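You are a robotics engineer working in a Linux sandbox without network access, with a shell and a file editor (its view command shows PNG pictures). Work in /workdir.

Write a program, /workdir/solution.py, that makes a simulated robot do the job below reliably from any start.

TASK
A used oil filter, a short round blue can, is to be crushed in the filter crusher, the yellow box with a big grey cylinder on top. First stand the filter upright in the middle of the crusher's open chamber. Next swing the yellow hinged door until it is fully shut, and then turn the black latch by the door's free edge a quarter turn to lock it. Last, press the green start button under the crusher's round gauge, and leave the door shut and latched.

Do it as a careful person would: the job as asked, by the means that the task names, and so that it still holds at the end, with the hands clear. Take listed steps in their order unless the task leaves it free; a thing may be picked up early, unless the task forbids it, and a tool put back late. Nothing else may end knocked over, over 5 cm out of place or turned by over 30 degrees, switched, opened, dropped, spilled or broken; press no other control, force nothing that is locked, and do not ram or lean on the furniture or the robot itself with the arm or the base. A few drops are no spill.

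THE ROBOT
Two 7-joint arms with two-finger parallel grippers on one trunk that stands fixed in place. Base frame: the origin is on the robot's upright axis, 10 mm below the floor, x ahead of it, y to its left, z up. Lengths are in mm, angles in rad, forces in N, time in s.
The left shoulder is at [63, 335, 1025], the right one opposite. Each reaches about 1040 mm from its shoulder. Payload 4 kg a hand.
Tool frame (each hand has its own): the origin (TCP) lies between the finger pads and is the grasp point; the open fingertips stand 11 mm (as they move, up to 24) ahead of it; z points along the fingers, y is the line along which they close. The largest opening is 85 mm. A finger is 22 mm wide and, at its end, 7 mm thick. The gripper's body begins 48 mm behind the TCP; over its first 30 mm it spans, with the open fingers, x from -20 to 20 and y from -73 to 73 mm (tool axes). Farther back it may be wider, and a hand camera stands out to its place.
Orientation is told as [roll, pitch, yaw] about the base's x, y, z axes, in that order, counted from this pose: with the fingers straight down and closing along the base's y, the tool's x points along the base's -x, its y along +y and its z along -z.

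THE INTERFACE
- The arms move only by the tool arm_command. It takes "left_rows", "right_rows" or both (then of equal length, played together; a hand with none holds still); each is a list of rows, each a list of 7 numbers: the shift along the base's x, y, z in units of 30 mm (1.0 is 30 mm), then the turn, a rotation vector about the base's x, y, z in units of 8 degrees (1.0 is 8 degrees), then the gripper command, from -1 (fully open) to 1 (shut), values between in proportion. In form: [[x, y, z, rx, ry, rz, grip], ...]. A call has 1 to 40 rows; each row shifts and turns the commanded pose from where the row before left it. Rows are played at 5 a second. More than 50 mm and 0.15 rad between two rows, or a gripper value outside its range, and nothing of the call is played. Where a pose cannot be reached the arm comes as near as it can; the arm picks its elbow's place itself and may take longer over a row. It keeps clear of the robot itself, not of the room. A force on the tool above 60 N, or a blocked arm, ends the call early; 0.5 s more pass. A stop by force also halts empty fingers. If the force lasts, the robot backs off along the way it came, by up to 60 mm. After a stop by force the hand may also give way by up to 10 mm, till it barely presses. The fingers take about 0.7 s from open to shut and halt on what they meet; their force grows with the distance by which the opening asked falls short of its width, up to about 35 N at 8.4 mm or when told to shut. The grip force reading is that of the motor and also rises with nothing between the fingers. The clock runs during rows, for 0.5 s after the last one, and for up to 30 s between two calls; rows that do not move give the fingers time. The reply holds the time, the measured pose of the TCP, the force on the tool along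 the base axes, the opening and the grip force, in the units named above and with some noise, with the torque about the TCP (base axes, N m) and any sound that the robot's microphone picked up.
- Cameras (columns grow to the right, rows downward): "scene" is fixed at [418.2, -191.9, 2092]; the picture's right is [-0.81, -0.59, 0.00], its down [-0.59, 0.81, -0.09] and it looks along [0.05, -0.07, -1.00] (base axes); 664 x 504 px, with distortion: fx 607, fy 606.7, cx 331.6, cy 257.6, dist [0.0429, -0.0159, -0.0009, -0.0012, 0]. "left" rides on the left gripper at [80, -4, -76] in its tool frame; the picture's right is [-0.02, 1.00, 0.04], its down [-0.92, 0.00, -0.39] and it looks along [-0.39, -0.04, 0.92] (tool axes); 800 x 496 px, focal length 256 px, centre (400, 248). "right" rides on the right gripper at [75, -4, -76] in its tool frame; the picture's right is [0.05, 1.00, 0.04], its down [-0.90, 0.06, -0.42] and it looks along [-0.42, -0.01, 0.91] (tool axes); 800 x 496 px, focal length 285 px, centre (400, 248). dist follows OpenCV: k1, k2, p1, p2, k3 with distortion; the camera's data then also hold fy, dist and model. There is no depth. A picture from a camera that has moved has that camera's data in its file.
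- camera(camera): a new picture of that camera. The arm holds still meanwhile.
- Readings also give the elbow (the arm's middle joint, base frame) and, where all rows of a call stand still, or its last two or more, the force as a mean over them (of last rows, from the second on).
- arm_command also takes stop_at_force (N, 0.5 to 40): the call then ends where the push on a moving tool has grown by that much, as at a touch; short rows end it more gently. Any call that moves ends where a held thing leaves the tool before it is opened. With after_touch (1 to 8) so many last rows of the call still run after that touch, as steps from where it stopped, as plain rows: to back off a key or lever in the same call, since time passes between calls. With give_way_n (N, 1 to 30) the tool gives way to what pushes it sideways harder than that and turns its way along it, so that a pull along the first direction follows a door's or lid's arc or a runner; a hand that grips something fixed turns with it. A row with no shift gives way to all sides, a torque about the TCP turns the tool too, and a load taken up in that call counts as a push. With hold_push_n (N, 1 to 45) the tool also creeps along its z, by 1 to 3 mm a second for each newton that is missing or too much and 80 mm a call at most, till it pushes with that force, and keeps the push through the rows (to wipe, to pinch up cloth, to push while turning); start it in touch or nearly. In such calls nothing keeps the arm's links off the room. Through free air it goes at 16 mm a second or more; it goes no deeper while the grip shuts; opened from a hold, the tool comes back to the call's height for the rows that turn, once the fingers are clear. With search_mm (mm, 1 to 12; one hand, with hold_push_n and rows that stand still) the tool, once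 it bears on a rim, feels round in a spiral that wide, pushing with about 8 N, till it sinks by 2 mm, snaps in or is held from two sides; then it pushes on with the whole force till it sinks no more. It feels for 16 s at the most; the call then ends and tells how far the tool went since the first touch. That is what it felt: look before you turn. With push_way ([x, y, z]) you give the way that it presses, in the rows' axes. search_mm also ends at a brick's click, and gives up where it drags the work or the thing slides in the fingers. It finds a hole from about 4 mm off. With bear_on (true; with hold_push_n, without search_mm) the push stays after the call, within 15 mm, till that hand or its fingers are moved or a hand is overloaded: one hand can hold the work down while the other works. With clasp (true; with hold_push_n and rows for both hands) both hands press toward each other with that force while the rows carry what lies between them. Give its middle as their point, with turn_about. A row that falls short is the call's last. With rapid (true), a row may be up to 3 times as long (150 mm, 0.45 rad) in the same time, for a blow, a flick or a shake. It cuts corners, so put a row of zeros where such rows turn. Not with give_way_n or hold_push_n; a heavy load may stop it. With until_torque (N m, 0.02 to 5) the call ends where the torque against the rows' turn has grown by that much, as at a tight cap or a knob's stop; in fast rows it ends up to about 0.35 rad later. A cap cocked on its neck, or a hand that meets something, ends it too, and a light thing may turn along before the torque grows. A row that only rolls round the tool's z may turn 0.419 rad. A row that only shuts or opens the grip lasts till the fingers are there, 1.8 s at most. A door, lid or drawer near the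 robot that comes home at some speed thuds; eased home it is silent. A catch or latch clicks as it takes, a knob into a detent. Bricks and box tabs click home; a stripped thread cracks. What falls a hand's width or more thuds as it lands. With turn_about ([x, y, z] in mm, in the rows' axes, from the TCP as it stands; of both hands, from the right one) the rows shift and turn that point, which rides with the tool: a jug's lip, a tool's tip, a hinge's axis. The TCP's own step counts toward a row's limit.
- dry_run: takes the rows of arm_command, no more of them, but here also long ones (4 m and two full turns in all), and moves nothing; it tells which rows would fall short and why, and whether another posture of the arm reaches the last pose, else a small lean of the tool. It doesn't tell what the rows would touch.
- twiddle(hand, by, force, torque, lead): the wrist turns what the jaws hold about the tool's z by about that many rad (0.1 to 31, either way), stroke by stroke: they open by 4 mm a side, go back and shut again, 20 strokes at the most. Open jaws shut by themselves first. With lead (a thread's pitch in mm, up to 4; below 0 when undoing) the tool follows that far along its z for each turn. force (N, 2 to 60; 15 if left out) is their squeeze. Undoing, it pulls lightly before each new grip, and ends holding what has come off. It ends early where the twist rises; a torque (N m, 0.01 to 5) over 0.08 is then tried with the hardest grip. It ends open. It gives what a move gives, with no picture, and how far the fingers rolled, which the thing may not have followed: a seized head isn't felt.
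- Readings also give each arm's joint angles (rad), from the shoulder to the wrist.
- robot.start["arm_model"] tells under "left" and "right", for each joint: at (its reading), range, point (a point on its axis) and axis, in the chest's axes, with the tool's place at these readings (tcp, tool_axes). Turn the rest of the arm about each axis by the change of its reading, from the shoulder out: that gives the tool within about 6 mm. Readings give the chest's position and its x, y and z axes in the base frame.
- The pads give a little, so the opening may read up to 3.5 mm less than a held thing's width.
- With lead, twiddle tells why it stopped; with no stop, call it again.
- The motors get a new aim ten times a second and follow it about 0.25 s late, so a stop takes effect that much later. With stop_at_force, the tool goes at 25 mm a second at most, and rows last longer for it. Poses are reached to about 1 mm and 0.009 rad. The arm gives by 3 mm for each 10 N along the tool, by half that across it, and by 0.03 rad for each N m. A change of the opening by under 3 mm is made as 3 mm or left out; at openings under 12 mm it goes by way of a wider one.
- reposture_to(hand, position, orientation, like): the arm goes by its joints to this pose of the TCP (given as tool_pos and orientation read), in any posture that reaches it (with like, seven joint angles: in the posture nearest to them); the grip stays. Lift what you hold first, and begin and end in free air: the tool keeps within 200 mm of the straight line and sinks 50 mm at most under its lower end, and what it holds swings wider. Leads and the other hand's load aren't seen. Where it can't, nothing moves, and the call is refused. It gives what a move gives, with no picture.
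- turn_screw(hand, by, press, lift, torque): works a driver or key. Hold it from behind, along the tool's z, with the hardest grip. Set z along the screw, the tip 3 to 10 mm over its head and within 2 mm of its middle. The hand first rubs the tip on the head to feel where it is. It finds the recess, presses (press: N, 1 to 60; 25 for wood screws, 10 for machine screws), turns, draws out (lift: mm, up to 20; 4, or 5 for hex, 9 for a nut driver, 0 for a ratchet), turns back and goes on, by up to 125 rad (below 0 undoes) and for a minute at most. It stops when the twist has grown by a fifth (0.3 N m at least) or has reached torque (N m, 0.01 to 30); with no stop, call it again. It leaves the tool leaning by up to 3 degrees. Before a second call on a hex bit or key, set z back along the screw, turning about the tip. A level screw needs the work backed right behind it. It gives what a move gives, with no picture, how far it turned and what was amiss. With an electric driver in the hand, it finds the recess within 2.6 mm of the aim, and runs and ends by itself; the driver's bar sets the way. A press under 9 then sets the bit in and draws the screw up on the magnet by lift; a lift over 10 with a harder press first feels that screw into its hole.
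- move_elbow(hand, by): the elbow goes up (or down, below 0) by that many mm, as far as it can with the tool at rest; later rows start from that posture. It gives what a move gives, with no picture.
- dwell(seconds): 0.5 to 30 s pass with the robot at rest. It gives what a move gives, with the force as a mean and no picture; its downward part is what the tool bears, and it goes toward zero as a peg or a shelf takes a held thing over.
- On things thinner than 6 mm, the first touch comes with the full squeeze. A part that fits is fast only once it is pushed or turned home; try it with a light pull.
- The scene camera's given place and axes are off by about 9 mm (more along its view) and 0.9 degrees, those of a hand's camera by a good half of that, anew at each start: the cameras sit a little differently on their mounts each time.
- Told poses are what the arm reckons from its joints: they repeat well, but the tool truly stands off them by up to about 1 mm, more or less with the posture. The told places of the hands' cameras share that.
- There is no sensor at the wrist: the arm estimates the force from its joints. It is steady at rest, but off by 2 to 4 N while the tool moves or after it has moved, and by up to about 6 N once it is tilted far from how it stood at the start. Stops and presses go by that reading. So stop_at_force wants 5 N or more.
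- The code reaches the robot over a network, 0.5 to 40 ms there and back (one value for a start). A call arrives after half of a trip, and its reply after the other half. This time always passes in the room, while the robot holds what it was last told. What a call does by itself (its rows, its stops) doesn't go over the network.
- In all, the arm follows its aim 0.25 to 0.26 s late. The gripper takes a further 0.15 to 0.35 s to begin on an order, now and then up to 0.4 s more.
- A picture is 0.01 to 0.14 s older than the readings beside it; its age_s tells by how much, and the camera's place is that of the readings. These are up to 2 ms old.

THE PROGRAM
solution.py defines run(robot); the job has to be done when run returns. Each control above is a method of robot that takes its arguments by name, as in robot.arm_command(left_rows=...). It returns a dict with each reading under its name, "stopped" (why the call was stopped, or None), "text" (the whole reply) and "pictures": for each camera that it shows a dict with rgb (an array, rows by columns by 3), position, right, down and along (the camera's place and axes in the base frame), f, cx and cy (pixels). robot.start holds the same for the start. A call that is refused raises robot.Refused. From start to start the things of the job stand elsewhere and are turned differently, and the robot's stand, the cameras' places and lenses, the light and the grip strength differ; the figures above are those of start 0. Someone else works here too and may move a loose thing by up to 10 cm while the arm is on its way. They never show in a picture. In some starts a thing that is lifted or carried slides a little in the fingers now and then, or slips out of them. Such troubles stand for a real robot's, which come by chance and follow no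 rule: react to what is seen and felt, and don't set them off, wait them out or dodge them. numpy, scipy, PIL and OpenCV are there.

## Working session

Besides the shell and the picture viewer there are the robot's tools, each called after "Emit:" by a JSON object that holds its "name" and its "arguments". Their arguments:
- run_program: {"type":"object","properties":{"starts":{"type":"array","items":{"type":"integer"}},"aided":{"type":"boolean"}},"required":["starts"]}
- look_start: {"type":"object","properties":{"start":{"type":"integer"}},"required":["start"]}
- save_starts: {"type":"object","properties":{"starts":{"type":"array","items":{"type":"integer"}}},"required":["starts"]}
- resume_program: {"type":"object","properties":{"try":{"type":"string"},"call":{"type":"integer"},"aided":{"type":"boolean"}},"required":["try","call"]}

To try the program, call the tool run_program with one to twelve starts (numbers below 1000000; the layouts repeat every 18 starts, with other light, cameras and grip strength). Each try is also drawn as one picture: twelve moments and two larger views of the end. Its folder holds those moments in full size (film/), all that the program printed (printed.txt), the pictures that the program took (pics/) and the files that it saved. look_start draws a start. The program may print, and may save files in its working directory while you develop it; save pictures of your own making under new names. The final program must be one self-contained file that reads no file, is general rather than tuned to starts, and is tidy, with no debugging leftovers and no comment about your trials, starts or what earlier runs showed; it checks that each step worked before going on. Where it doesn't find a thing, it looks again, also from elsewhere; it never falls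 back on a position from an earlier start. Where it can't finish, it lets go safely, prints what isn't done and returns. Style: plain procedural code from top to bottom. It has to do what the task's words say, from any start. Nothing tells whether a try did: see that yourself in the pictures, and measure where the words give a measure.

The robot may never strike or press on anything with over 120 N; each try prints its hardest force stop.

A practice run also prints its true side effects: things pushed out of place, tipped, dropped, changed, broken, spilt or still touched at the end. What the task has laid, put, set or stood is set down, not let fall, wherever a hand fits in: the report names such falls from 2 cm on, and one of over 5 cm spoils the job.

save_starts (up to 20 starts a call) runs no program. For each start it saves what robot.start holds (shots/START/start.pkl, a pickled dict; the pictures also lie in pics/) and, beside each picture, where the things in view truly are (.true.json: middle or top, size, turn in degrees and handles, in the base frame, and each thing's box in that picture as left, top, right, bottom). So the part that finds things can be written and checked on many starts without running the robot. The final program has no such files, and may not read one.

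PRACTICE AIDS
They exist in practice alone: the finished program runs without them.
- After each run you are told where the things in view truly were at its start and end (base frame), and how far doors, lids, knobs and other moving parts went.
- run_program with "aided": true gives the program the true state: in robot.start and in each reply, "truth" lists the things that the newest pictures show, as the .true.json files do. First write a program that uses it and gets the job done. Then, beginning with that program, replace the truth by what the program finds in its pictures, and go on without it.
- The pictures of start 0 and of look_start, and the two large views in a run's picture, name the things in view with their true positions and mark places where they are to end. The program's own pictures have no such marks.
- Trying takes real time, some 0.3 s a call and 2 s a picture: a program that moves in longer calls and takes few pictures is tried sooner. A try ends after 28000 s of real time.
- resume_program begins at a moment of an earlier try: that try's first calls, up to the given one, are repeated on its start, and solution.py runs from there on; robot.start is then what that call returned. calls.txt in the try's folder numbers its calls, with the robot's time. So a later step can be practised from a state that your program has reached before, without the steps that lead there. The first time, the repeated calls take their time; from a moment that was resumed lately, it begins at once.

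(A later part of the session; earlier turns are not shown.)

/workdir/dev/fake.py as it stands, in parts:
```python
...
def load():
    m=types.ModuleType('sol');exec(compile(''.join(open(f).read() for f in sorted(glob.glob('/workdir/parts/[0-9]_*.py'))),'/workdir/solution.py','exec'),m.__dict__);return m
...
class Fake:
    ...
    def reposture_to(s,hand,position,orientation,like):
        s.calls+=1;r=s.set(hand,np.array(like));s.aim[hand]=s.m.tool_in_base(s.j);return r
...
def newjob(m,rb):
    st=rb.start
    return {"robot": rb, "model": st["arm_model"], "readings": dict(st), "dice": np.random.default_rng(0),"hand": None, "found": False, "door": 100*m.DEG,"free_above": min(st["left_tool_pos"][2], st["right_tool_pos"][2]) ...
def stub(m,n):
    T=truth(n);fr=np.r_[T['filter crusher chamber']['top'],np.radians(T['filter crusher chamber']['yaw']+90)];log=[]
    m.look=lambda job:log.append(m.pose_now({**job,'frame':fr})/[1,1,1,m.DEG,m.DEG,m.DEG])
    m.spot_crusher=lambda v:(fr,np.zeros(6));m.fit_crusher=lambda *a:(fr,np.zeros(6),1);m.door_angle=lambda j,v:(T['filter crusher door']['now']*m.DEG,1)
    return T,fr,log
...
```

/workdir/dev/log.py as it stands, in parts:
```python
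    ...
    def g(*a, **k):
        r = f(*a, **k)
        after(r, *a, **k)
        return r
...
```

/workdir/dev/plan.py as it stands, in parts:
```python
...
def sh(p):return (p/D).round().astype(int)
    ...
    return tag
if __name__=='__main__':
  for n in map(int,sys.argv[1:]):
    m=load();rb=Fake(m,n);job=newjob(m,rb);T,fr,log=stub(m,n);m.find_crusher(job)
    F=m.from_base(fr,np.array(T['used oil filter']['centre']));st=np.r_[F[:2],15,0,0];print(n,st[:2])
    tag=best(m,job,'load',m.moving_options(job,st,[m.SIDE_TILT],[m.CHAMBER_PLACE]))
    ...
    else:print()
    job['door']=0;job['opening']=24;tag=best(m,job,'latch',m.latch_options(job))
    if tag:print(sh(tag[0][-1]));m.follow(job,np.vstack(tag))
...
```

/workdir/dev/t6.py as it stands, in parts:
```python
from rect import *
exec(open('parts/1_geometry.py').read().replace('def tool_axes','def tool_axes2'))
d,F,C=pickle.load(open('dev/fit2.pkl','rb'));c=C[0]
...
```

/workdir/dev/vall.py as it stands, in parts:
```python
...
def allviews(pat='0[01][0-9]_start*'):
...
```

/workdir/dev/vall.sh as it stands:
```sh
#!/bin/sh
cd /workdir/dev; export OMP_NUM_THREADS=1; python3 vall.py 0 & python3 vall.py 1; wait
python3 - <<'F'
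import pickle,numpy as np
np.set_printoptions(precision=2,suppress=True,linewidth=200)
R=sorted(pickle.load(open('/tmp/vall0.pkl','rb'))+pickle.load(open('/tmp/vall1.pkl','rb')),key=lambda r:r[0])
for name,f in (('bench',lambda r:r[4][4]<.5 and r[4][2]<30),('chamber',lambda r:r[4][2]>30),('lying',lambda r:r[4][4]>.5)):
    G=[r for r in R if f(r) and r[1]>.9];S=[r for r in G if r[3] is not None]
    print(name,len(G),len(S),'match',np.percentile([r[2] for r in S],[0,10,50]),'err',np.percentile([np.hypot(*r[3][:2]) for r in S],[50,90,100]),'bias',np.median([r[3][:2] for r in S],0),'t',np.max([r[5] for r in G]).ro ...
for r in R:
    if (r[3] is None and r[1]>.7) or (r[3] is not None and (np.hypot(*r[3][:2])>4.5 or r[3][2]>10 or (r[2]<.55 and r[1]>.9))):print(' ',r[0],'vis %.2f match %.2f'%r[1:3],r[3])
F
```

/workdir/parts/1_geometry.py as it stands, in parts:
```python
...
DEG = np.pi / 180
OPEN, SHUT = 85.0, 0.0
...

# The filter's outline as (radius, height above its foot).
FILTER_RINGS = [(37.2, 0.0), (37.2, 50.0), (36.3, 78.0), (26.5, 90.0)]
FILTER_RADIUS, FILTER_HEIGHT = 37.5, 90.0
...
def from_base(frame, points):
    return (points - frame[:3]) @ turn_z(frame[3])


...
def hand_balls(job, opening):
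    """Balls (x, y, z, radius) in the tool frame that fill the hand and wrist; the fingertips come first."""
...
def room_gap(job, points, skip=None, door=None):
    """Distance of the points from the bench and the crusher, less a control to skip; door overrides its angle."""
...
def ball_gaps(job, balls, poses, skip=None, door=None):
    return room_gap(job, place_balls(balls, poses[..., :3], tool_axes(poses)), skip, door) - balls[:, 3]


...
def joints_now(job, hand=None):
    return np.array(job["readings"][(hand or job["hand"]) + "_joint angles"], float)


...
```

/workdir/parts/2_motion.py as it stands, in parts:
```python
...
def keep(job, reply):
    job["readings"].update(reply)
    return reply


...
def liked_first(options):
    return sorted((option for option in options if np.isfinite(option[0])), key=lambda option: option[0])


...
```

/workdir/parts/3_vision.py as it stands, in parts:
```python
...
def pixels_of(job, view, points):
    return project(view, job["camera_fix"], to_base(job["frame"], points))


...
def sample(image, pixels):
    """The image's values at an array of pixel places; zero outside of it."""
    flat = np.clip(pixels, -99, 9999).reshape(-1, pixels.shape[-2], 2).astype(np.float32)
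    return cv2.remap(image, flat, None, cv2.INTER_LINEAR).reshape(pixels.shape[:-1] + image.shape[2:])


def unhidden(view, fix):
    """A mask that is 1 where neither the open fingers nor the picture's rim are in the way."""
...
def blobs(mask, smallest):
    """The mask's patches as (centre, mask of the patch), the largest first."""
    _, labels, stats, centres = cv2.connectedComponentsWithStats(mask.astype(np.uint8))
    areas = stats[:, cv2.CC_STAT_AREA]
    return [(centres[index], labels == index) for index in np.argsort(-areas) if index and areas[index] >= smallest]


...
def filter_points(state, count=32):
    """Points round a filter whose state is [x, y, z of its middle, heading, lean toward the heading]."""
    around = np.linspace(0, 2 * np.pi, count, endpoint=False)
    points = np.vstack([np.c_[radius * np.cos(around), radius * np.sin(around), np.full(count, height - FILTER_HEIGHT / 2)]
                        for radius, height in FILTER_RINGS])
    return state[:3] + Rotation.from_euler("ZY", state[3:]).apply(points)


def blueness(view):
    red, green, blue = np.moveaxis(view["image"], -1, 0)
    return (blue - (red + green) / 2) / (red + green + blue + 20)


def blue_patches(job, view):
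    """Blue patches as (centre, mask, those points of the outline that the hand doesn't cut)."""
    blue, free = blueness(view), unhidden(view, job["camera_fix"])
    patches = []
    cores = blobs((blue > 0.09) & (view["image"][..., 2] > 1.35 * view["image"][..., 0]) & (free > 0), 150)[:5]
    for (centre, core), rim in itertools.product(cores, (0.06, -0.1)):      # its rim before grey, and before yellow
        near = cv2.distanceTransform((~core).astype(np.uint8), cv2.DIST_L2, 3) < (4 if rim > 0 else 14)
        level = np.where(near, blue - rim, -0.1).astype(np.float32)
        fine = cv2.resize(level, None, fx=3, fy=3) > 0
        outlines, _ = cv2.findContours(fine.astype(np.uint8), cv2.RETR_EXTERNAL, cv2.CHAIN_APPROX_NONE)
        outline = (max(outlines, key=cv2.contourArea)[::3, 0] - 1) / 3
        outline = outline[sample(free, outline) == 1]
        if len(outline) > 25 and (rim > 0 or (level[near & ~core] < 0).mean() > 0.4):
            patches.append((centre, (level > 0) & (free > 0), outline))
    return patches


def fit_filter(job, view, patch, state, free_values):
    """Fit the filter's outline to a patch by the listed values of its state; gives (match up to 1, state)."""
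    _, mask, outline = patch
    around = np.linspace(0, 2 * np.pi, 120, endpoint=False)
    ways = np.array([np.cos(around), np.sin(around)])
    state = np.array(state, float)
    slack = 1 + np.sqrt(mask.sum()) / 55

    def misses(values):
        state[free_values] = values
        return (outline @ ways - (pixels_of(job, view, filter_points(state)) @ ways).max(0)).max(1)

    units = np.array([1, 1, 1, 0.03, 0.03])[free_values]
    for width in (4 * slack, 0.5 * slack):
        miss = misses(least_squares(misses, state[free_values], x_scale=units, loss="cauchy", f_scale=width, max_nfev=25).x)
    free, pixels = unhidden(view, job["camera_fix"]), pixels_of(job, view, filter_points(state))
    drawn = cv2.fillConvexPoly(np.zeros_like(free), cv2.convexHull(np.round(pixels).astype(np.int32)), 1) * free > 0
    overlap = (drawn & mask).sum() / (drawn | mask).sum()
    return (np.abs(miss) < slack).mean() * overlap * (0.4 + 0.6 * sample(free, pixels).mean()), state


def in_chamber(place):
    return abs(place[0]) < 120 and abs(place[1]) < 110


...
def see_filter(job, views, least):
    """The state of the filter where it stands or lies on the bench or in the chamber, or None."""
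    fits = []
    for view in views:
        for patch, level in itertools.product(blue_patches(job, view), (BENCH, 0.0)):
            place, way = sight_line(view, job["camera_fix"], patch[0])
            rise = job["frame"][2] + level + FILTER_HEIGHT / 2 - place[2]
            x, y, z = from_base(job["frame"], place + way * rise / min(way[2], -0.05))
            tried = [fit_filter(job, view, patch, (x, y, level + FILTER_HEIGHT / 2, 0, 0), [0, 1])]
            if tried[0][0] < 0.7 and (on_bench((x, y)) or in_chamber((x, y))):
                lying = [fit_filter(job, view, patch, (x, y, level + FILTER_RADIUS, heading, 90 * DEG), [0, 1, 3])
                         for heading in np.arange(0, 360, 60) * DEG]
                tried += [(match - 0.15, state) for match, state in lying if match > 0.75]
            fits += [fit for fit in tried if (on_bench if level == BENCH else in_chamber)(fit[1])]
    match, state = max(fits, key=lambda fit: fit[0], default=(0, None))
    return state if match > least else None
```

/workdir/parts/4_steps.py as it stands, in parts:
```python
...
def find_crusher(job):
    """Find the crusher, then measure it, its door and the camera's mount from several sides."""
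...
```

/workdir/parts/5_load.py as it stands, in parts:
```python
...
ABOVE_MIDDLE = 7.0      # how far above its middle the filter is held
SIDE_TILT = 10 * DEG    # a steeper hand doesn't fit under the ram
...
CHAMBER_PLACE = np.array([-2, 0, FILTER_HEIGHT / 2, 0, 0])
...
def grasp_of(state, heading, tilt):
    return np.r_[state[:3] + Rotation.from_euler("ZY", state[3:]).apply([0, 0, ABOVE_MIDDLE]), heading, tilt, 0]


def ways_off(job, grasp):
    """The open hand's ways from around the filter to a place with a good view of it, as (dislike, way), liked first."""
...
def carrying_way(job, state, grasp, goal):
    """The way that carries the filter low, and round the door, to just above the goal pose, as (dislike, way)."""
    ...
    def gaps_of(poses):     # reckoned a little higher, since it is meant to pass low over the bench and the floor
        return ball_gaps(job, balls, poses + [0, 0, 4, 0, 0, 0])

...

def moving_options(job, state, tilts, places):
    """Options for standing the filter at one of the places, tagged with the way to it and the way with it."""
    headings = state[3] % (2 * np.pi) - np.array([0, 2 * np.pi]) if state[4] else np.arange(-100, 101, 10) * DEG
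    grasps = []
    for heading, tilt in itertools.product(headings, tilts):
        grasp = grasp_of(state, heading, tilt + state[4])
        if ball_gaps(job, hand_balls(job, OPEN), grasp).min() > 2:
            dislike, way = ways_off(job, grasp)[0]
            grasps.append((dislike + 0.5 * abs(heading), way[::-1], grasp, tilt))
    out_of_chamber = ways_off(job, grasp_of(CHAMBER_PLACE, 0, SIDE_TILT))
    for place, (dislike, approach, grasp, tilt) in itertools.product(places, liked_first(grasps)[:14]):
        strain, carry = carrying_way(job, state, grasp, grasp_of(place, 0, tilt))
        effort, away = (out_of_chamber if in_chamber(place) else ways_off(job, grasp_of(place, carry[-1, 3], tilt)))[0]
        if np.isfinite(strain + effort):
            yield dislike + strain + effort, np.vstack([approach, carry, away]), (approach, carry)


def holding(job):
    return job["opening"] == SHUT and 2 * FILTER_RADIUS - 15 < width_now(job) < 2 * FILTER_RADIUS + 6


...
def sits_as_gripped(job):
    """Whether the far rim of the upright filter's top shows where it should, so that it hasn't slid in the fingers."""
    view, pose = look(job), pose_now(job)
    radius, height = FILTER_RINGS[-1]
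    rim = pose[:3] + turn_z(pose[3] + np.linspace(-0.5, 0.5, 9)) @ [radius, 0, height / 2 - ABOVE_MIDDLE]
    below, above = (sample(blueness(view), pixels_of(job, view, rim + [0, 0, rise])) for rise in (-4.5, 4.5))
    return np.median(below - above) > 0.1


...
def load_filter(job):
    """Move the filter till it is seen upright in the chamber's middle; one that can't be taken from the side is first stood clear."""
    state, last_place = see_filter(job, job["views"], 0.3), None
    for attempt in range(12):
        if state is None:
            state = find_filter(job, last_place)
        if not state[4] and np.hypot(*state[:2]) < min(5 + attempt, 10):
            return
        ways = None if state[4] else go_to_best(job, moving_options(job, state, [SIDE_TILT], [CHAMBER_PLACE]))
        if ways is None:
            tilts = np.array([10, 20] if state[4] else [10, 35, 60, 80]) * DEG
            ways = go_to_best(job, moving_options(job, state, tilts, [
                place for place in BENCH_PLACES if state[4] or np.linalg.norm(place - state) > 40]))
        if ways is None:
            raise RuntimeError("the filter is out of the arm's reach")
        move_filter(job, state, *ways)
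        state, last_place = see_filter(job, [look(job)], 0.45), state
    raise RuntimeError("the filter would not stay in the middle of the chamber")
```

```bash
cd /workdir && cp -r parts /tmp/parts_bak && python3 - <<'E'
p='parts/3_vision.py';s=open(p).read()
a=s.index('def blue_patches');b=s.index('def fit_filter')
s=s[:a]+'''def blue_patches(job, view):
    """Blue patches as (centre, mask, those points of the outline that the hand doesn't cut)."""
    image, free = view["image"], unhidden(view, job["camera_fix"])
    hues = np.clip(128 + 600 * (image - image.mean(-1, keepdims=True)) / (image.sum(-1, keepdims=True) + 40), 0, 255)
    fine = cv2.resize(hues, None, fx=2, fy=2, interpolation=cv2.INTER_CUBIC).clip(0, 255).astype(np.uint8)
    patches = []
    for centre, core in blobs((blueness(view) > 0.09) & (image[..., 2] > 1.35 * image[..., 0]) & (free > 0), 150)[:5]:
        outside = cv2.distanceTransform((~core).astype(np.uint8), cv2.DIST_L2, 3) > 4 + np.sqrt(core.sum()) / 8
        seeds = cv2.erode(core.astype(np.uint8), np.ones((5, 5), np.uint8)) + 2 * outside
        mask = (cv2.watershed(fine, np.kron(seeds, np.ones((2, 2))).astype(np.int32)) != 2).astype(np.uint8)
        mask[[0, -1]] = mask[:, [0, -1]] = 0
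        outlines, _ = cv2.findContours(mask, cv2.RETR_EXTERNAL, cv2.CHAIN_APPROX_NONE)
        if not outlines: continue
        outline = (max(outlines, key=cv2.contourArea)[::2, 0] - 0.5) / 2
        outline = outline[sample(free, outline) == 1]
        if len(outline) > 25:
            patches.append((centre, (mask[::2, ::2] > 0) & (free > 0), outline))
    return patches


'''+s[b:]
open(p,'w').write(s)
E
dev/vall.sh; cd dev; python3 vl.py 013_start0.{7,8,10,11,12,14} 013_start12.7 012_start13.7 012_start7.7 011_start8.1 011_start7.10 012_start4.7
```

```text
bench 106 106 match [0.44 0.8  0.94] err [1.3  2.5  3.15] bias [1.06 0.04] t 0.9
chamber 24 22 match [0.54 0.58 0.7 ] err [2.58 4.05 4.86] bias [2.47 0.25] t 0.8
lying 9 9 match [0.83 0.84 0.9 ] err [0.92 4.27 9.73] bias [-0.19 -0.9 ] t 0.7
  007_start3.3 vis 0.11 match 0.40 [ 6.   -2.73  0.  ]
  007_start8.1 vis 1.00 match 0.44 [-2.17 -1.24  0.  ]
  008_start9.2 vis 0.06 match 0.40 [ 25.28 -71.6    0.  ]
  010_start1.10 vis 1.00 match 0.00 None
  010_start1.8 vis 1.00 match 0.70 [ 4.1 -2.2  0. ]
  010_start1.9 vis 1.00 match 0.00 None
  011_start3.3 vis 0.10 match 0.37 [ 4.08 -1.99  0.  ]
  011_start7.23 vis 1.00 match 0.54 [ 2.01 -0.47  0.  ]
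  011_start8.1 vis 0.99 match 0.44 [-2.36 -1.06  0.  ]
  012_start3.3 vis 0.11 match 0.42 [ 4.69 -2.35  0.  ]
  012_start4.7 vis 1.00 match 0.70 [ 4.79 -0.86  0.  ]
  013_start0.12 vis 1.00 match 0.95 [  9.55  -1.89 179.83]
  013_start0.13 vis 0.50 match 0.76 [  6.64  -1.52 179.07]
  013_start0.6 vis 0.25 match 0.32 [ 7.56 -7.82 90.  ]
013_start0.7 [-221.1   10.5    5.8    3.     1.6]
    0.91 [-221.5    7.7    7.5    3.     1.6]    0.67 [-218.8    7.1    7.5    6.2    1.6]
013_start0.8 [-221.1   10.5    5.8    3.     1.6]
    0.84 [-221.5    9.9    7.5    3.     1.6]    0.75 [-214.8    8.9    7.5    6.1    1.6]
013_start0.10 [-221.1   10.5    5.8    3.     1.6]
    0.88 [-221.2    9.8    7.5    3.     1.6]    0.76 [-212.8    8.2    7.5    6.2    1.6]
013_start0.11 [-221.1   10.5    5.8    3.     1.6]
    0.93 [-222.4    9.     7.5    3.     1.6]    0.83 [-213.3    7.6    7.5    6.1    1.6]
013_start0.12 [-221.1   10.5    5.8    3.     1.6]
    0.11 [-312.9  493.7    7.5   -6.6    1.6]    0.12 [-314.6  507.     7.5    1.5    1.6]
    0.90 [-221.6   10.     7.5    3.     1.6]    0.95 [-211.5    8.7    7.5    6.1    1.6]
013_start0.14 [-221.1   10.5    5.8    3.     1.6]
    0.92 [-220.2   10.5    7.5    3.     1.6]    0.58 [-215.7    9.8    7.5    6.2    1.6]
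013_start12.7 [-201.3   -8.8    6.5   -3.1    1.6]
    0.85 [-201.4  -10.6    7.5   -3.1    1.6]    0.79 [-194.7  -11.3    7.5    0.1    1.6]
012_start13.7 [-2.5 -0.8 44.5  0.   0. ]
    0.33 [42.   9.4  7.5  0.2  1.6]    0.35 [28.7  1.8  7.5  3.1  1.6]
012_start7.7 [-3.3 -0.  44.4  0.   0. ]
    0.29 [38.5 -0.   7.5  0.   1.6]    0.28 [26.7 -0.5  7.5  3.2  1.6]
    0.17 [-181.6  424.8    7.5   -0.2    1.6]    0.05 [-195.2  399.3    7.5    4.6    1.6]
011_start8.1 [-378.   184.4   13.1    0.     0. ]
    0.18 [-374.5  202.8    7.5    0.2    1.6]    0.12 [-372.   205.5    7.5    2.9    1.6]
011_start7.10 [-161.1    3.5   14.     0.     0. ]
    0.31 [-149.8   10.9    7.5    0.5    1.6]    0.43 [-157.5    6.1    7.5    3.7    1.6]
    0.08 [-175.6  541.9    7.5   -6.6    1.6]    0.02 [-233.5  756.5    7.5   -6.1    1.6]
012_start4.7 [-11.5  -2.3  43.8   0.    0. ]
    0.34 [34.4 -5.8  7.5 -0.1  1.6]    0.35 [20.9  0.1  7.5  3.3  1.6]
```

View /tmp/m.png

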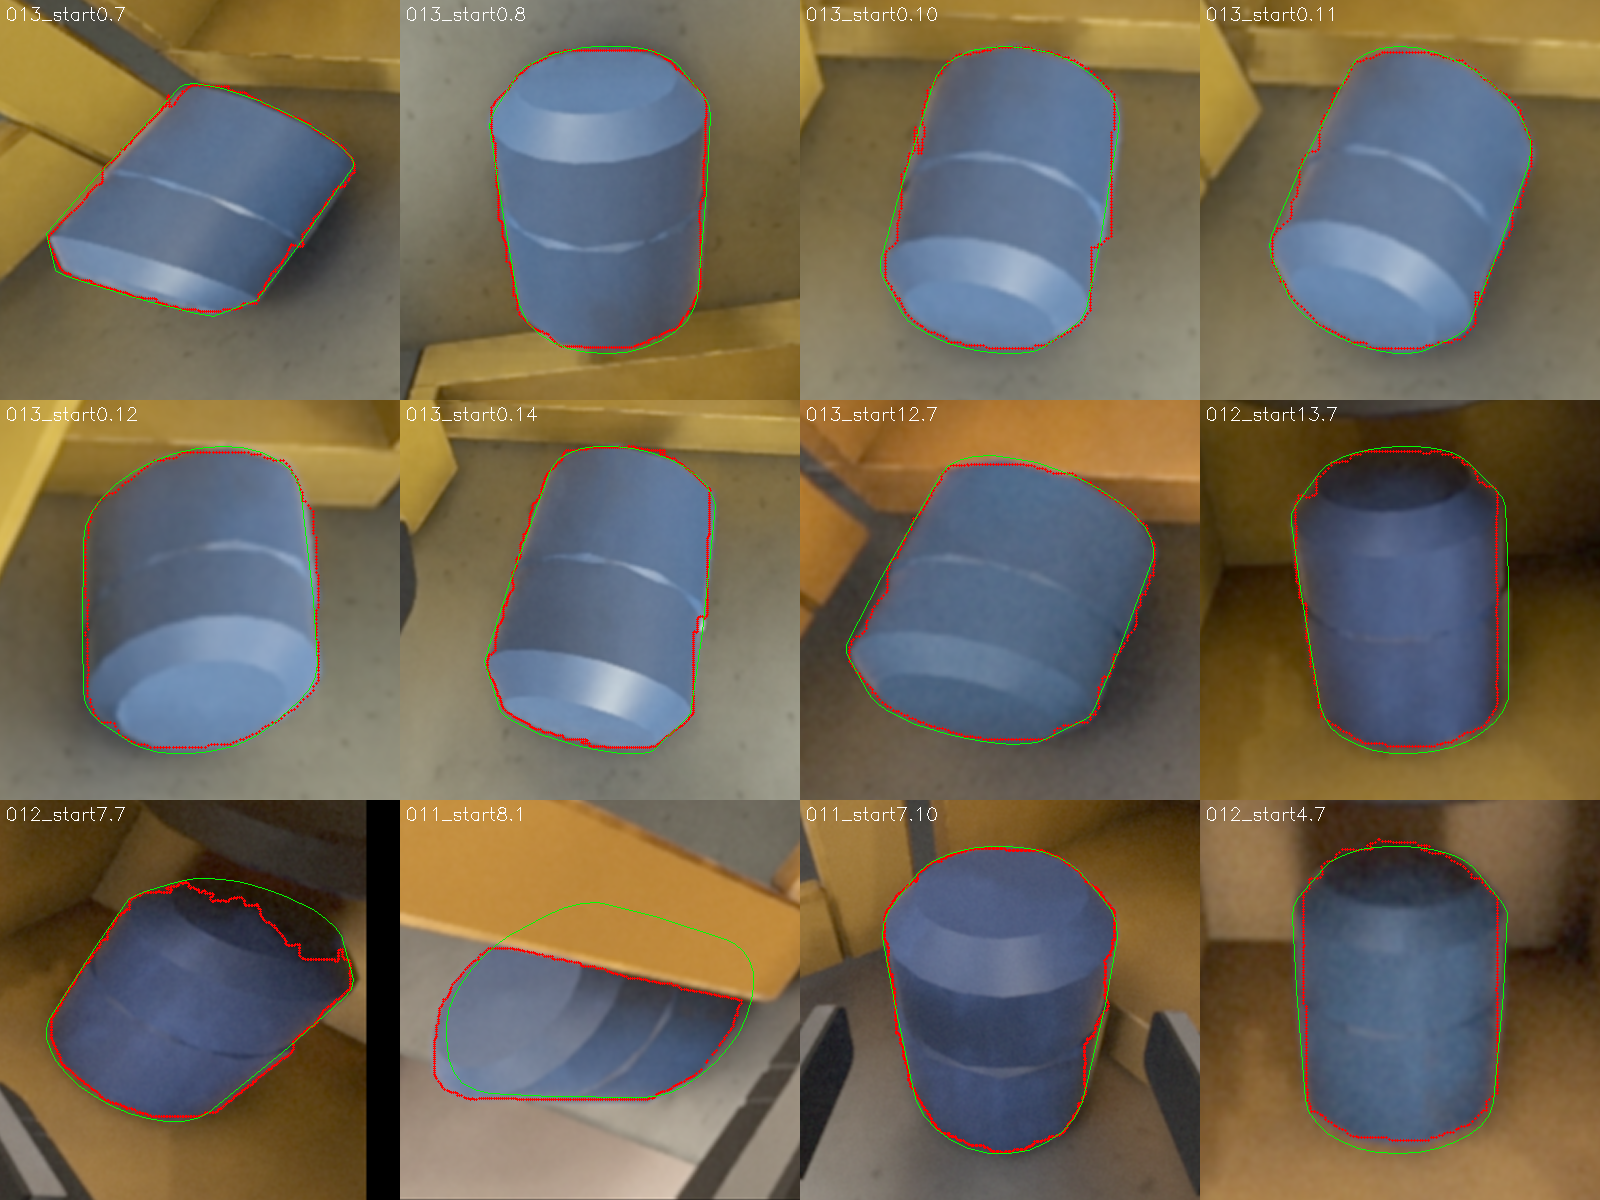

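```bash
cd /workdir && cp parts/3_vision.py /tmp/v3.py && for h in "128 + 3 * (image - image.mean(-1, keepdims=True))" "100 + 3 * (image - 0.7 * image.mean(-1, keepdims=True))" "128 + 1200 * (image - 0.85 * image.mean(-1, keepdims=True)) / (image.sum(-1, keepdims=True) + 250)"; do python3 - "$h" <<'E'
import re,sys
s=open('/tmp/v3.py').read()
s=re.sub(r'hues = np.clip.*','hues = '+sys.argv[1],s)
open('parts/3_vision.py','w').write(s)
E
echo "== $h"; dev/vall.sh | grep -v '010_start1\.[19]\|vis 0.[01]'; done
```

```text
== 128 + 3 * (image - image.mean(-1, keepdims=True))
bench 106 106 match [0.46 0.81 0.92] err [1.39 2.16 3.09] bias [1.1  0.11] t 0.8
chamber 24 22 match [0.57 0.58 0.69] err [2.76 4.11 4.51] bias [ 2.63 -0.05] t 0.6
lying 9 9 match [0.76 0.78 0.87] err [ 1.01  5.12 10.47] bias [ 0.23 -0.97] t 0.6
  007_start8.1 vis 1.00 match 0.46 [-2.53 -1.68  0.  ]
  010_start1.8 vis 1.00 match 0.61 [ 4.22 -1.59  0.  ]
  011_start8.1 vis 0.99 match 0.46 [-2.72 -1.47  0.  ]
  013_start0.12 vis 1.00 match 0.92 [ 10.3   -1.87 179.3 ]
  013_start0.13 vis 0.50 match 0.40 [ 6.04 -2.27 90.  ]
  013_start0.6 vis 0.25 match 0.33 [ 7.74 -7.19 90.  ]
== 100 + 3 * (image - 0.7 * image.mean(-1, keepdims=True))
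bench 106 106 match [0.44 0.81 0.93] err [1.37 2.23 3.18] bias [1.14 0.13] t 0.7
chamber 24 22 match [0.58 0.63 0.67] err [2.9  4.35 4.71] bias [ 2.73 -0.1 ] t 0.6
lying 9 9 match [0.78 0.81 0.88] err [ 1.14  8.69 10.2 ] bias [ 0.25 -0.76] t 0.6
  007_start8.1 vis 1.00 match 0.46 [-2.59 -1.84  0.  ]
  010_start1.8 vis 1.00 match 0.65 [ 4.27 -1.99  0.  ]
  011_start8.1 vis 0.99 match 0.44 [-2.19 -1.2   0.  ]
  013_start0.11 vis 1.00 match 0.88 [  7.8   -2.85 178.76]
  013_start0.12 vis 1.00 match 0.95 [ 10.01  -1.93 179.29]
  013_start0.13 vis 0.50 match 0.39 [ 6.16 -2.24 90.  ]
  013_start0.6 vis 0.25 match 0.34 [ 7.13 -6.85 90.  ]
== 128 + 1200 * (image - 0.85 * image.mean(-1, keepdims=True)) / (image.sum(-1, keepdims=True) + 250)
bench 106 106 match [0.44 0.81 0.93] err [1.38 2.25 3.13] bias [1.05 0.09] t 0.8
chamber 24 22 match [0.59 0.59 0.72] err [2.57 4.52 5.08] bias [ 2.46 -0.21] t 0.6
lying 9 9 match [0.82 0.82 0.91] err [ 0.94  8.69 10.08] bias [ 0.06 -0.94] t 0.6
  007_start8.1 vis 1.00 match 0.45 [-2.54 -1.59  0.  ]
  010_start1.8 vis 1.00 match 0.66 [ 4.75 -1.81  0.  ]
  011_start3.12 vis 1.00 match 0.63 [4.53 0.01 0.  ]
  011_start8.1 vis 0.99 match 0.44 [-2.42 -0.92  0.  ]
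  012_start4.7 vis 1.00 match 0.67 [ 4.66 -0.73  0.  ]
  013_start0.11 vis 1.00 match 0.91 [  7.79  -2.97 178.77]
  013_start0.12 vis 1.00 match 0.95 [  9.88  -2.02 179.58]
  013_start0.13 vis 0.50 match 0.45 [ 6.32 -2.32 90.  ]
  013_start0.6 vis 0.25 match 0.34 [ 7.52 -7.45 90.  ]
```

```bash
cd /workdir && cp /tmp/v3.py parts/3_vision.py && cat > dev/rings.py <<'E'
from vall import *
D=[]
for a,job,v,st,vis in allviews():
    if vis<.95 or a in('010_start1.9','010_start1.10') or a.endswith('start8.1'):continue
    px=m.pixels_of(job,v,m.filter_points(st));P=m.blue_patches(job,v)
    if P:
        p=min(P,key=lambda p:np.linalg.norm(p[0]-px.mean(0)));st=st.copy();st[2]=7.5 if st[4]>.5 else 15 if st[2]<30 else 45
        v={k:x for k,x in v.items() if k!='image'};D.append((job,v,st,p[2][::max(1,len(p[2])//80)],80/np.sqrt(p[1].sum())))
ar=np.linspace(0,2*np.pi,120,endpoint=False);W=np.array([np.cos(ar),np.sin(ar)])
def f(x):
    m.FILTER_RINGS=[(x[0],x[1]),(x[2],50),(x[3],x[4]),(x[5],x[6])]
    return np.concatenate([(o@W-(m.pixels_of(j,v,m.filter_points(s))@W).max(0)).max(1)*k for j,v,s,o,k in D])
x0=[37.2,0,37.2,36.3,78,26.5,90];r=m.least_squares(f,x0,loss='cauchy',f_scale=1);print(len(D),r.x,np.median(abs(f(x0))),np.median(abs(r.fun)))
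E
cd dev; python3 rings.py
```

```text
133 [36.6  2.5 36.6 35.1 79.8 26.5 88.9] 1.0490315647605313 0.7245072503229516
```

```bash
cd /workdir && python3 - <<'E'
p='parts/1_geometry.py';s=open(p).read()
s=s.replace("""# The filter's outline as (radius, height above its foot).
FILTER_RINGS = [(37.2, 0.0), (37.2, 50.0), (36.3, 78.0), (26.5, 90.0)]""","""# The outline of the filter's blue can as (radius, height above its foot).
FILTER_RINGS = [(36.6, 2.0), (36.6, 50.0), (35.2, 79.5), (26.5, 89.0)]""")
open(p,'w').write(s)
p='parts/5_load.py';s=open(p).read()
s=s.replace("height / 2 - ABOVE_MIDDLE","height - FILTER_HEIGHT / 2 - ABOVE_MIDDLE").replace("poses + [0, 0, 4, 0, 0, 0]","poses + [0, 0, 2, 0, 0, 0]")
open(p,'w').write(s)
p='parts/3_vision.py';s=open(p).read()
a=s.index('def blue_patches');b=s.index('def fit_filter')
s=s[:a]+'''def blue_patches(job, view):
    """Blue patches, grown to where the hue changes, as (centre, mask, those points of the outline that the hand doesn't cut)."""
    image, free = view["image"], unhidden(view, job["camera_fix"])
    hues = 128 + 600 * (image - image.mean(-1, keepdims=True)) / (image.sum(-1, keepdims=True) + 40)
    enlarged = cv2.resize(hues, None, fx=2, fy=2, interpolation=cv2.INTER_CUBIC).clip(0, 255).astype(np.uint8)
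    blue = (blueness(view) > 0.09) & (image[..., 2] > 1.35 * image[..., 0]) & (free > 0)
    square = np.ones((5, 5), np.uint8)
    patches = []
    for centre, core in blobs(cv2.morphologyEx(blue.astype(np.uint8), cv2.MORPH_OPEN, square), 150)[:5]:
        outside = cv2.distanceTransform((~core).astype(np.uint8), cv2.DIST_L2, 3) > 4 + np.sqrt(core.sum()) / 8
        seeds = np.kron(cv2.erode(core.astype(np.uint8), square) + 2 * outside, np.ones((2, 2))).astype(np.int32)
        mask = np.pad(cv2.watershed(enlarged, seeds)[1:-1, 1:-1] != 2, 1)
        outlines, _ = cv2.findContours(mask.astype(np.uint8), cv2.RETR_EXTERNAL, cv2.CHAIN_APPROX_NONE)
        outline = (max(outlines, key=cv2.contourArea)[::2, 0] - 0.5) / 2
        outline = outline[sample(free, outline) == 1]
        if len(outline) > 25:
            patches.append((centre, mask[::2, ::2] & (free > 0), outline))
    return patches


'''+s[b:]
s=s.replace("tried += [(match - 0.15, state) for match, state in lying if match > 0.75]","tried += [(match - 0.15, state) for match, state in lying if match > 0.7]")
open(p,'w').write(s)
E
dev/vall.sh; cd dev; python3 vl.py 013_start0.{7,8,10,11,12,13,14} 013_start12.{6,7} 013_start10.6
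```

```text
bench 107 107 match [0.47 0.93 0.97] err [0.78 1.61 3.57] bias [0.27 0.02] t 0.7
chamber 24 22 match [0.58 0.62 0.86] err [1.17 2.37 4.4 ] bias [-0.   -0.01] t 0.6
lying 9 9 match [0.92 0.94 0.96] err [1.14 2.18 2.63] bias [-0.45 -0.42] t 0.6
  007_start3.3 vis 0.11 match 0.44 [ 4.95 -1.92  0.  ]
  007_start8.1 vis 1.00 match 0.47 [-2.92 -1.52  0.  ]
  008_start9.2 vis 0.06 match 0.40 [ 24.9  -68.94   0.  ]
  010_start1.10 vis 1.00 match 0.00 None
  010_start1.9 vis 1.00 match 0.00 None
  011_start8.1 vis 1.00 match 0.47 [-3.08 -1.2   0.  ]
  012_start13.1 vis 0.04 match 0.34 [-4.86 -1.59  0.  ]
  013_start0.13 vis 0.50 match 0.41 [ 6.58 -2.98 90.  ]
  013_start0.6 vis 0.25 match 0.33 [ 8.31 -7.13 90.  ]
013_start0.7 [-221.1   10.5    5.8    3.     1.6]
    0.95 [-221.1    7.9    7.5    3.     1.6]    0.69 [-218.9    7.3    7.5    6.2    1.6]
013_start0.8 [-221.1   10.5    5.8    3.     1.6]
    0.98 [-222.1   10.1    7.5    3.     1.6]    0.69 [-213.5    8.4    7.5    6.1    1.6]
013_start0.10 [-221.1   10.5    5.8    3.     1.6]
    0.92 [-220.9    9.8    7.5    3.     1.6]    0.71 [-212.1    8.5    7.5    6.2    1.6]
013_start0.11 [-221.1   10.5    5.8    3.     1.6]
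    0.96 [-222.     8.8    7.5    3.     1.6]    0.74 [-213.4    7.1    7.5    6.1    1.6]
013_start0.12 [-221.1   10.5    5.8    3.     1.6]
    0.12 [-316.2  506.9    7.5    1.4    1.6]    0.11 [-307.1  501.2    7.5   -0.1    1.6]
    0.97 [-221.5   10.3    7.5    3.     1.6]    0.93 [-212.6    8.7    7.5    6.1    1.6]
013_start0.13 [-221.1   10.5    5.8    3.     1.6]
    0.63 [-219.8    9.6    7.5    3.     1.6]    0.67 [-214.6    8.4    7.5    6.1    1.6]
013_start0.14 [-221.1   10.5    5.8    3.     1.6]
    0.94 [-220.7   10.4    7.5    3.     1.6]    0.56 [-219.3    9.9    7.5    6.2    1.6]
013_start12.6 [-201.3   -8.8    6.5   -3.1    1.6]
    0.68 [-200.3   -9.5    7.5   -3.1    1.6]    0.59 [-197.9   -9.5    7.5   -0.     1.6]
013_start12.7 [-201.3   -8.8    6.5   -3.1    1.6]
    0.97 [-201.6  -10.8    7.5   -3.1    1.6]    0.73 [-194.6  -11.2    7.5    0.     1.6]
013_start10.6 [-235.4  -63.2    7.    -0.1    1.6]
    0.96 [-236.7  -63.3    7.5   -0.1    1.6]    0.84 [-238.5  -62.8    7.5    3.1    1.6]
```

```bash
cd /workdir && python3 - <<'E'
p='parts/5_load.py';s=open(p).read()
a=s.index('def moving_options');b=s.index('def holding')
s=s[:a]+'''def moving_options(job, state, tilts, places):
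    """Options for standing the filter at one of the places, tagged with the way to it and the way with it."""
    headings = state[3] % np.pi + np.array([-np.pi, 0, np.pi]) if state[4] else np.arange(-100, 101, 10) * DEG
    grasps = []
    for heading, tilt in itertools.product(headings, tilts):
        grasp, last_tilt = grasp_of(state, heading, tilt), tilt - state[4] * np.cos(heading - state[3])
        if 0 < last_tilt < 130 * DEG and ball_gaps(job, hand_balls(job, OPEN), grasp).min() > 2:
            dislike, way = ways_off(job, grasp)[0]
            grasps.append((dislike + 0.5 * abs(heading), way[::-1], grasp, last_tilt))
    out_of_chamber = ways_off(job, grasp_of(CHAMBER_PLACE, 0, SIDE_TILT))
    for place, (dislike, approach, grasp, tilt) in itertools.product(places, liked_first(grasps)[:14]):
        strain, carry = carrying_way(job, state, grasp, grasp_of(place, 0, tilt))
        effort, away = (out_of_chamber if in_chamber(place) else ways_off(job, grasp_of(place, carry[-1, 3], tilt)))[0]
        if np.isfinite(strain + effort):
            yield dislike + strain + effort, np.vstack([approach, carry, away]), (approach, carry)


'''+s[b:]
s=s.replace("tilts = np.array([10, 20] if state[4] else [10, 35, 60, 80]) * DEG","tilts = np.array([20, 35, 100, 115] if state[4] else [10, 35, 60, 80]) * DEG")
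open(p,'w').write(s)
E
sed -i 's/m.latch_options(job))/m.latch_options(job,0))/' dev/plan.py
cat > dev/grid.py <<'E'
from plan import *
import copy
def setup(n):
    m=load();rb=Fake(m,n);job=newjob(m,rb);T,fr,log=stub(m,n);m.find_crusher(job);return m,rb,job,T,fr
class Got(Exception):pass
def trial(m,rb,job,st):
    q=m.joints_now(job);t=time.time()
    m.see_filter=lambda *a:np.array(st,float)
    def mf(job,state,approach,carry):raise Got(approach,carry)
    m.move_filter=mf
    try:m.load_filter(job);r='done'
    except Got as g:r='%s -> %s'%(sh(g.args[0][-1])[3:5],sh(g.args[1][-1])[[0,1,3,4]])
    except RuntimeError as e:r='FAIL'
    m.keep(job,rb.reposture_to(job['hand'],0,0,q))
    return r+' %.0fs'%(time.time()-t)
if __name__=='__main__':
  for n in map(int,sys.argv[2:]):
    m,rb,job,T,fr=setup(n);F=m.from_base(fr,np.array(T['used oil filter']['centre']))
    if sys.argv[1]=='lying':
        S=[(x,y,7.5,h*m.DEG,np.pi/2) for x,y,h in [(-200,0,180),(-220,10,165),(-175,-10,195),(-235,-60,0),(-180,0,0),(-300,-100,90),(-250,0,-90),(-330,-150,45),(-330,-50,-135)]]
    else:
        S=[(F[0]+100*np.cos(a),F[1]+100*np.sin(a),15,0,0) for a in np.arange(6)*np.pi/3+n]
        S=[s for s in S if m.room_gap(job,m.filter_points(np.array(s))+[0,0,3]).min()>1 and s[0]>-430 and s[1]>-320]
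    for st in S:print(n,np.round(st[:2]),round(st[3]/m.DEG),trial(m,rb,job,st),flush=True)
E
cd dev; export OMP_NUM_THREADS=1; python3 grid.py lying 0 7 12 > /tmp/a.txt 2>&1 & python3 grid.py lying 1 10 13 >/tmp/b.txt 2>&1; wait; cat /tmp/a.txt /tmp/b.txt
```

```text
Traceback (most recent call last):
  File "/workdir/dev/grid.py", line 18, in <module>
    m,rb,job,T,fr=setup(n);F=m.from_base(fr,np.array(T['used oil filter']['centre']))
                  ~~~~~^^^
  File "/workdir/dev/grid.py", line 4, in setup
    m=load();rb=Fake(m,n);job=newjob(m,rb);T,fr,log=stub(m,n);m.find_crusher(job);return m,rb,job,T,fr
                                                    ~~~~^^^^^
  File "/workdir/dev/fake.py", line 33, in stub
    T=truth(n);fr=np.r_[T['filter crusher chamber']['top'],np.radians(T['filter crusher chamber']['yaw']+90)];log=[]
                        ~^^^^^^^^^^^^^^^^^^^^^^^^^^
KeyError: 'filter crusher chamber'
Traceback (most recent call last):
  File "/workdir/dev/grid.py", line 18, in <module>
    m,rb,job,T,fr=setup(n);F=m.from_base(fr,np.array(T['used oil filter']['centre']))
                  ~~~~~^^^
  File "/workdir/dev/grid.py", line 4, in setup
    m=load();rb=Fake(m,n);job=newjob(m,rb);T,fr,log=stub(m,n);m.find_crusher(job);return m,rb,job,T,fr
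                                                    ~~~~^^^^^
  File "/workdir/dev/fake.py", line 33, in stub
    T=truth(n);fr=np.r_[T['filter crusher chamber']['top'],np.radians(T['filter crusher chamber']['yaw']+90)];log=[]
                        ~^^^^^^^^^^^^^^^^^^^^^^^^^^
KeyError: 'filter crusher chamber'
```

```bash
cd /workdir; export OMP_NUM_THREADS=1; timeout 560 python3 dev/grid.py lying 0 7 12 > /tmp/a.txt 2>&1 & timeout 560 python3 dev/grid.py lying 1 10 13 >/tmp/b.txt 2>&1; wait; cat /tmp/a.txt /tmp/b.txt
```

```text
0 [-200    0] 180 [180 115] -> [-250 -170   -1   25] 3s
0 [-220   10] 165 [165 115] -> [-250 -170   -1   25] 4s
0 [-175  -10] 195 [195 115] -> [-250 -170   -3   25] 4s
0 [-235  -60] 0 FAIL 0s
0 [-180    0] 0 FAIL 0s
0 [-300 -100] 90 [ 90 100] -> [-240  -40    0   10] 2s
0 [-250    0] -90 [-90 115] -> [-250 -170   -1   25] 2s
0 [-330 -150] 45 [ 45 100] -> [-240  -40    0   10] 1s
0 [-330  -50] -135 [-135  115] -> [-240  -40    0   25] 2s
7 [-200    0] 180 [180 115] -> [-250 -170   28   25] 4s
7 [-220   10] 165 [165 100] -> [-250 -170   29   10] 3s
7 [-175  -10] 195 [195 115] -> [-340  -60   55   25] 4s
7 [-235  -60] 0 FAIL 1s
7 [-180    0] 0 FAIL 1s
7 [-300 -100] 90 [ 90 100] -> [-250 -170   27   10] 3s
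7 [-250    0] -90 [-90 115] -> [-250 -170   35   25] 4s
7 [-330 -150] 45 [ 45 100] -> [-250 -170   27   10] 3s
7 [-330  -50] -135 [-135  115] -> [-250 -170   43   25] 3s
12 [-200    0] 180 [180 115] -> [-250 -170   -1   25] 3s
12 [-220   10] 165 FAIL 0s
12 [-175  -10] 195 [195 115] -> [-250 -170   -4   25] 3s
12 [-235  -60] 0 FAIL 0s
12 [-180    0] 0 FAIL 0s
12 [-300 -100] 90 [ 90 100] -> [-240  -40    0   10] 1s
12 [-250    0] -90 [-90 115] -> [-250 -170   -1   25] 2s
12 [-330 -150] 45 [ 45 100] -> [-240  -40    0   10] 1s
12 [-330  -50] -135 [-135  115] -> [-240  -40    0   25] 2s
1 [-200    0] 180 [180 115] -> [-240  -40   -1   25] 3s
1 [-220   10] 165 [165 115] -> [-240  -40    0   25] 3s
1 [-175  -10] 195 [-165  115] -> [-240  -40    4   25] 4s
1 [-235  -60] 0 FAIL 0s
1 [-180    0] 0 FAIL 0s
1 [-300 -100] 90 [ 90 100] -> [-240  -40    0   10] 2s
1 [-250    0] -90 [-90 115] -> [-240  -40    0   25] 2s
1 [-330 -150] 45 [ 45 100] -> [-240  -40    0   10] 1s
1 [-330  -50] -135 [-135  115] -> [-240  -40    0   25] 3s
10 [-200    0] 180 [180 115] -> [-250 -170   -1   25] 3s
10 [-220   10] 165 FAIL 0s
10 [-175  -10] 195 [195 115] -> [-250 -170   -4   25] 4s
10 [-235  -60] 0 FAIL 0s
10 [-180    0] 0 FAIL 0s
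10 [-300 -100] 90 [ 90 100] -> [-240  -40    0   10] 1s
10 [-250    0] -90 [-90 115] -> [-250 -170   -2   25] 2s
10 [-330 -150] 45 [ 45 100] -> [-240  -40    0   10] 1s
10 [-330  -50] -135 [-135  115] -> [-240  -40    0   25] 2s
13 [-200    0] 180 [180 115] -> [-240  -40    0   25] 3s
13 [-220   10] 165 [165 115] -> [-240  -40    0   25] 4s
13 [-175  -10] 195 [15 20] -> [-340  -60    0  110] 4s
13 [-235  -60] 0 FAIL 0s
13 [-180    0] 0 FAIL 0s
13 [-300 -100] 90 [ 90 100] -> [-240  -40  -14   10] 2s
13 [-250    0] -90 [-90 115] -> [-240  -40    0   25] 2s
13 [-330 -150] 45 [ 45 100] -> [-240  -40  -13   10] 2s
13 [-330  -50] -135 [-135  115] -> [-240  -40    0   25] 2s
```

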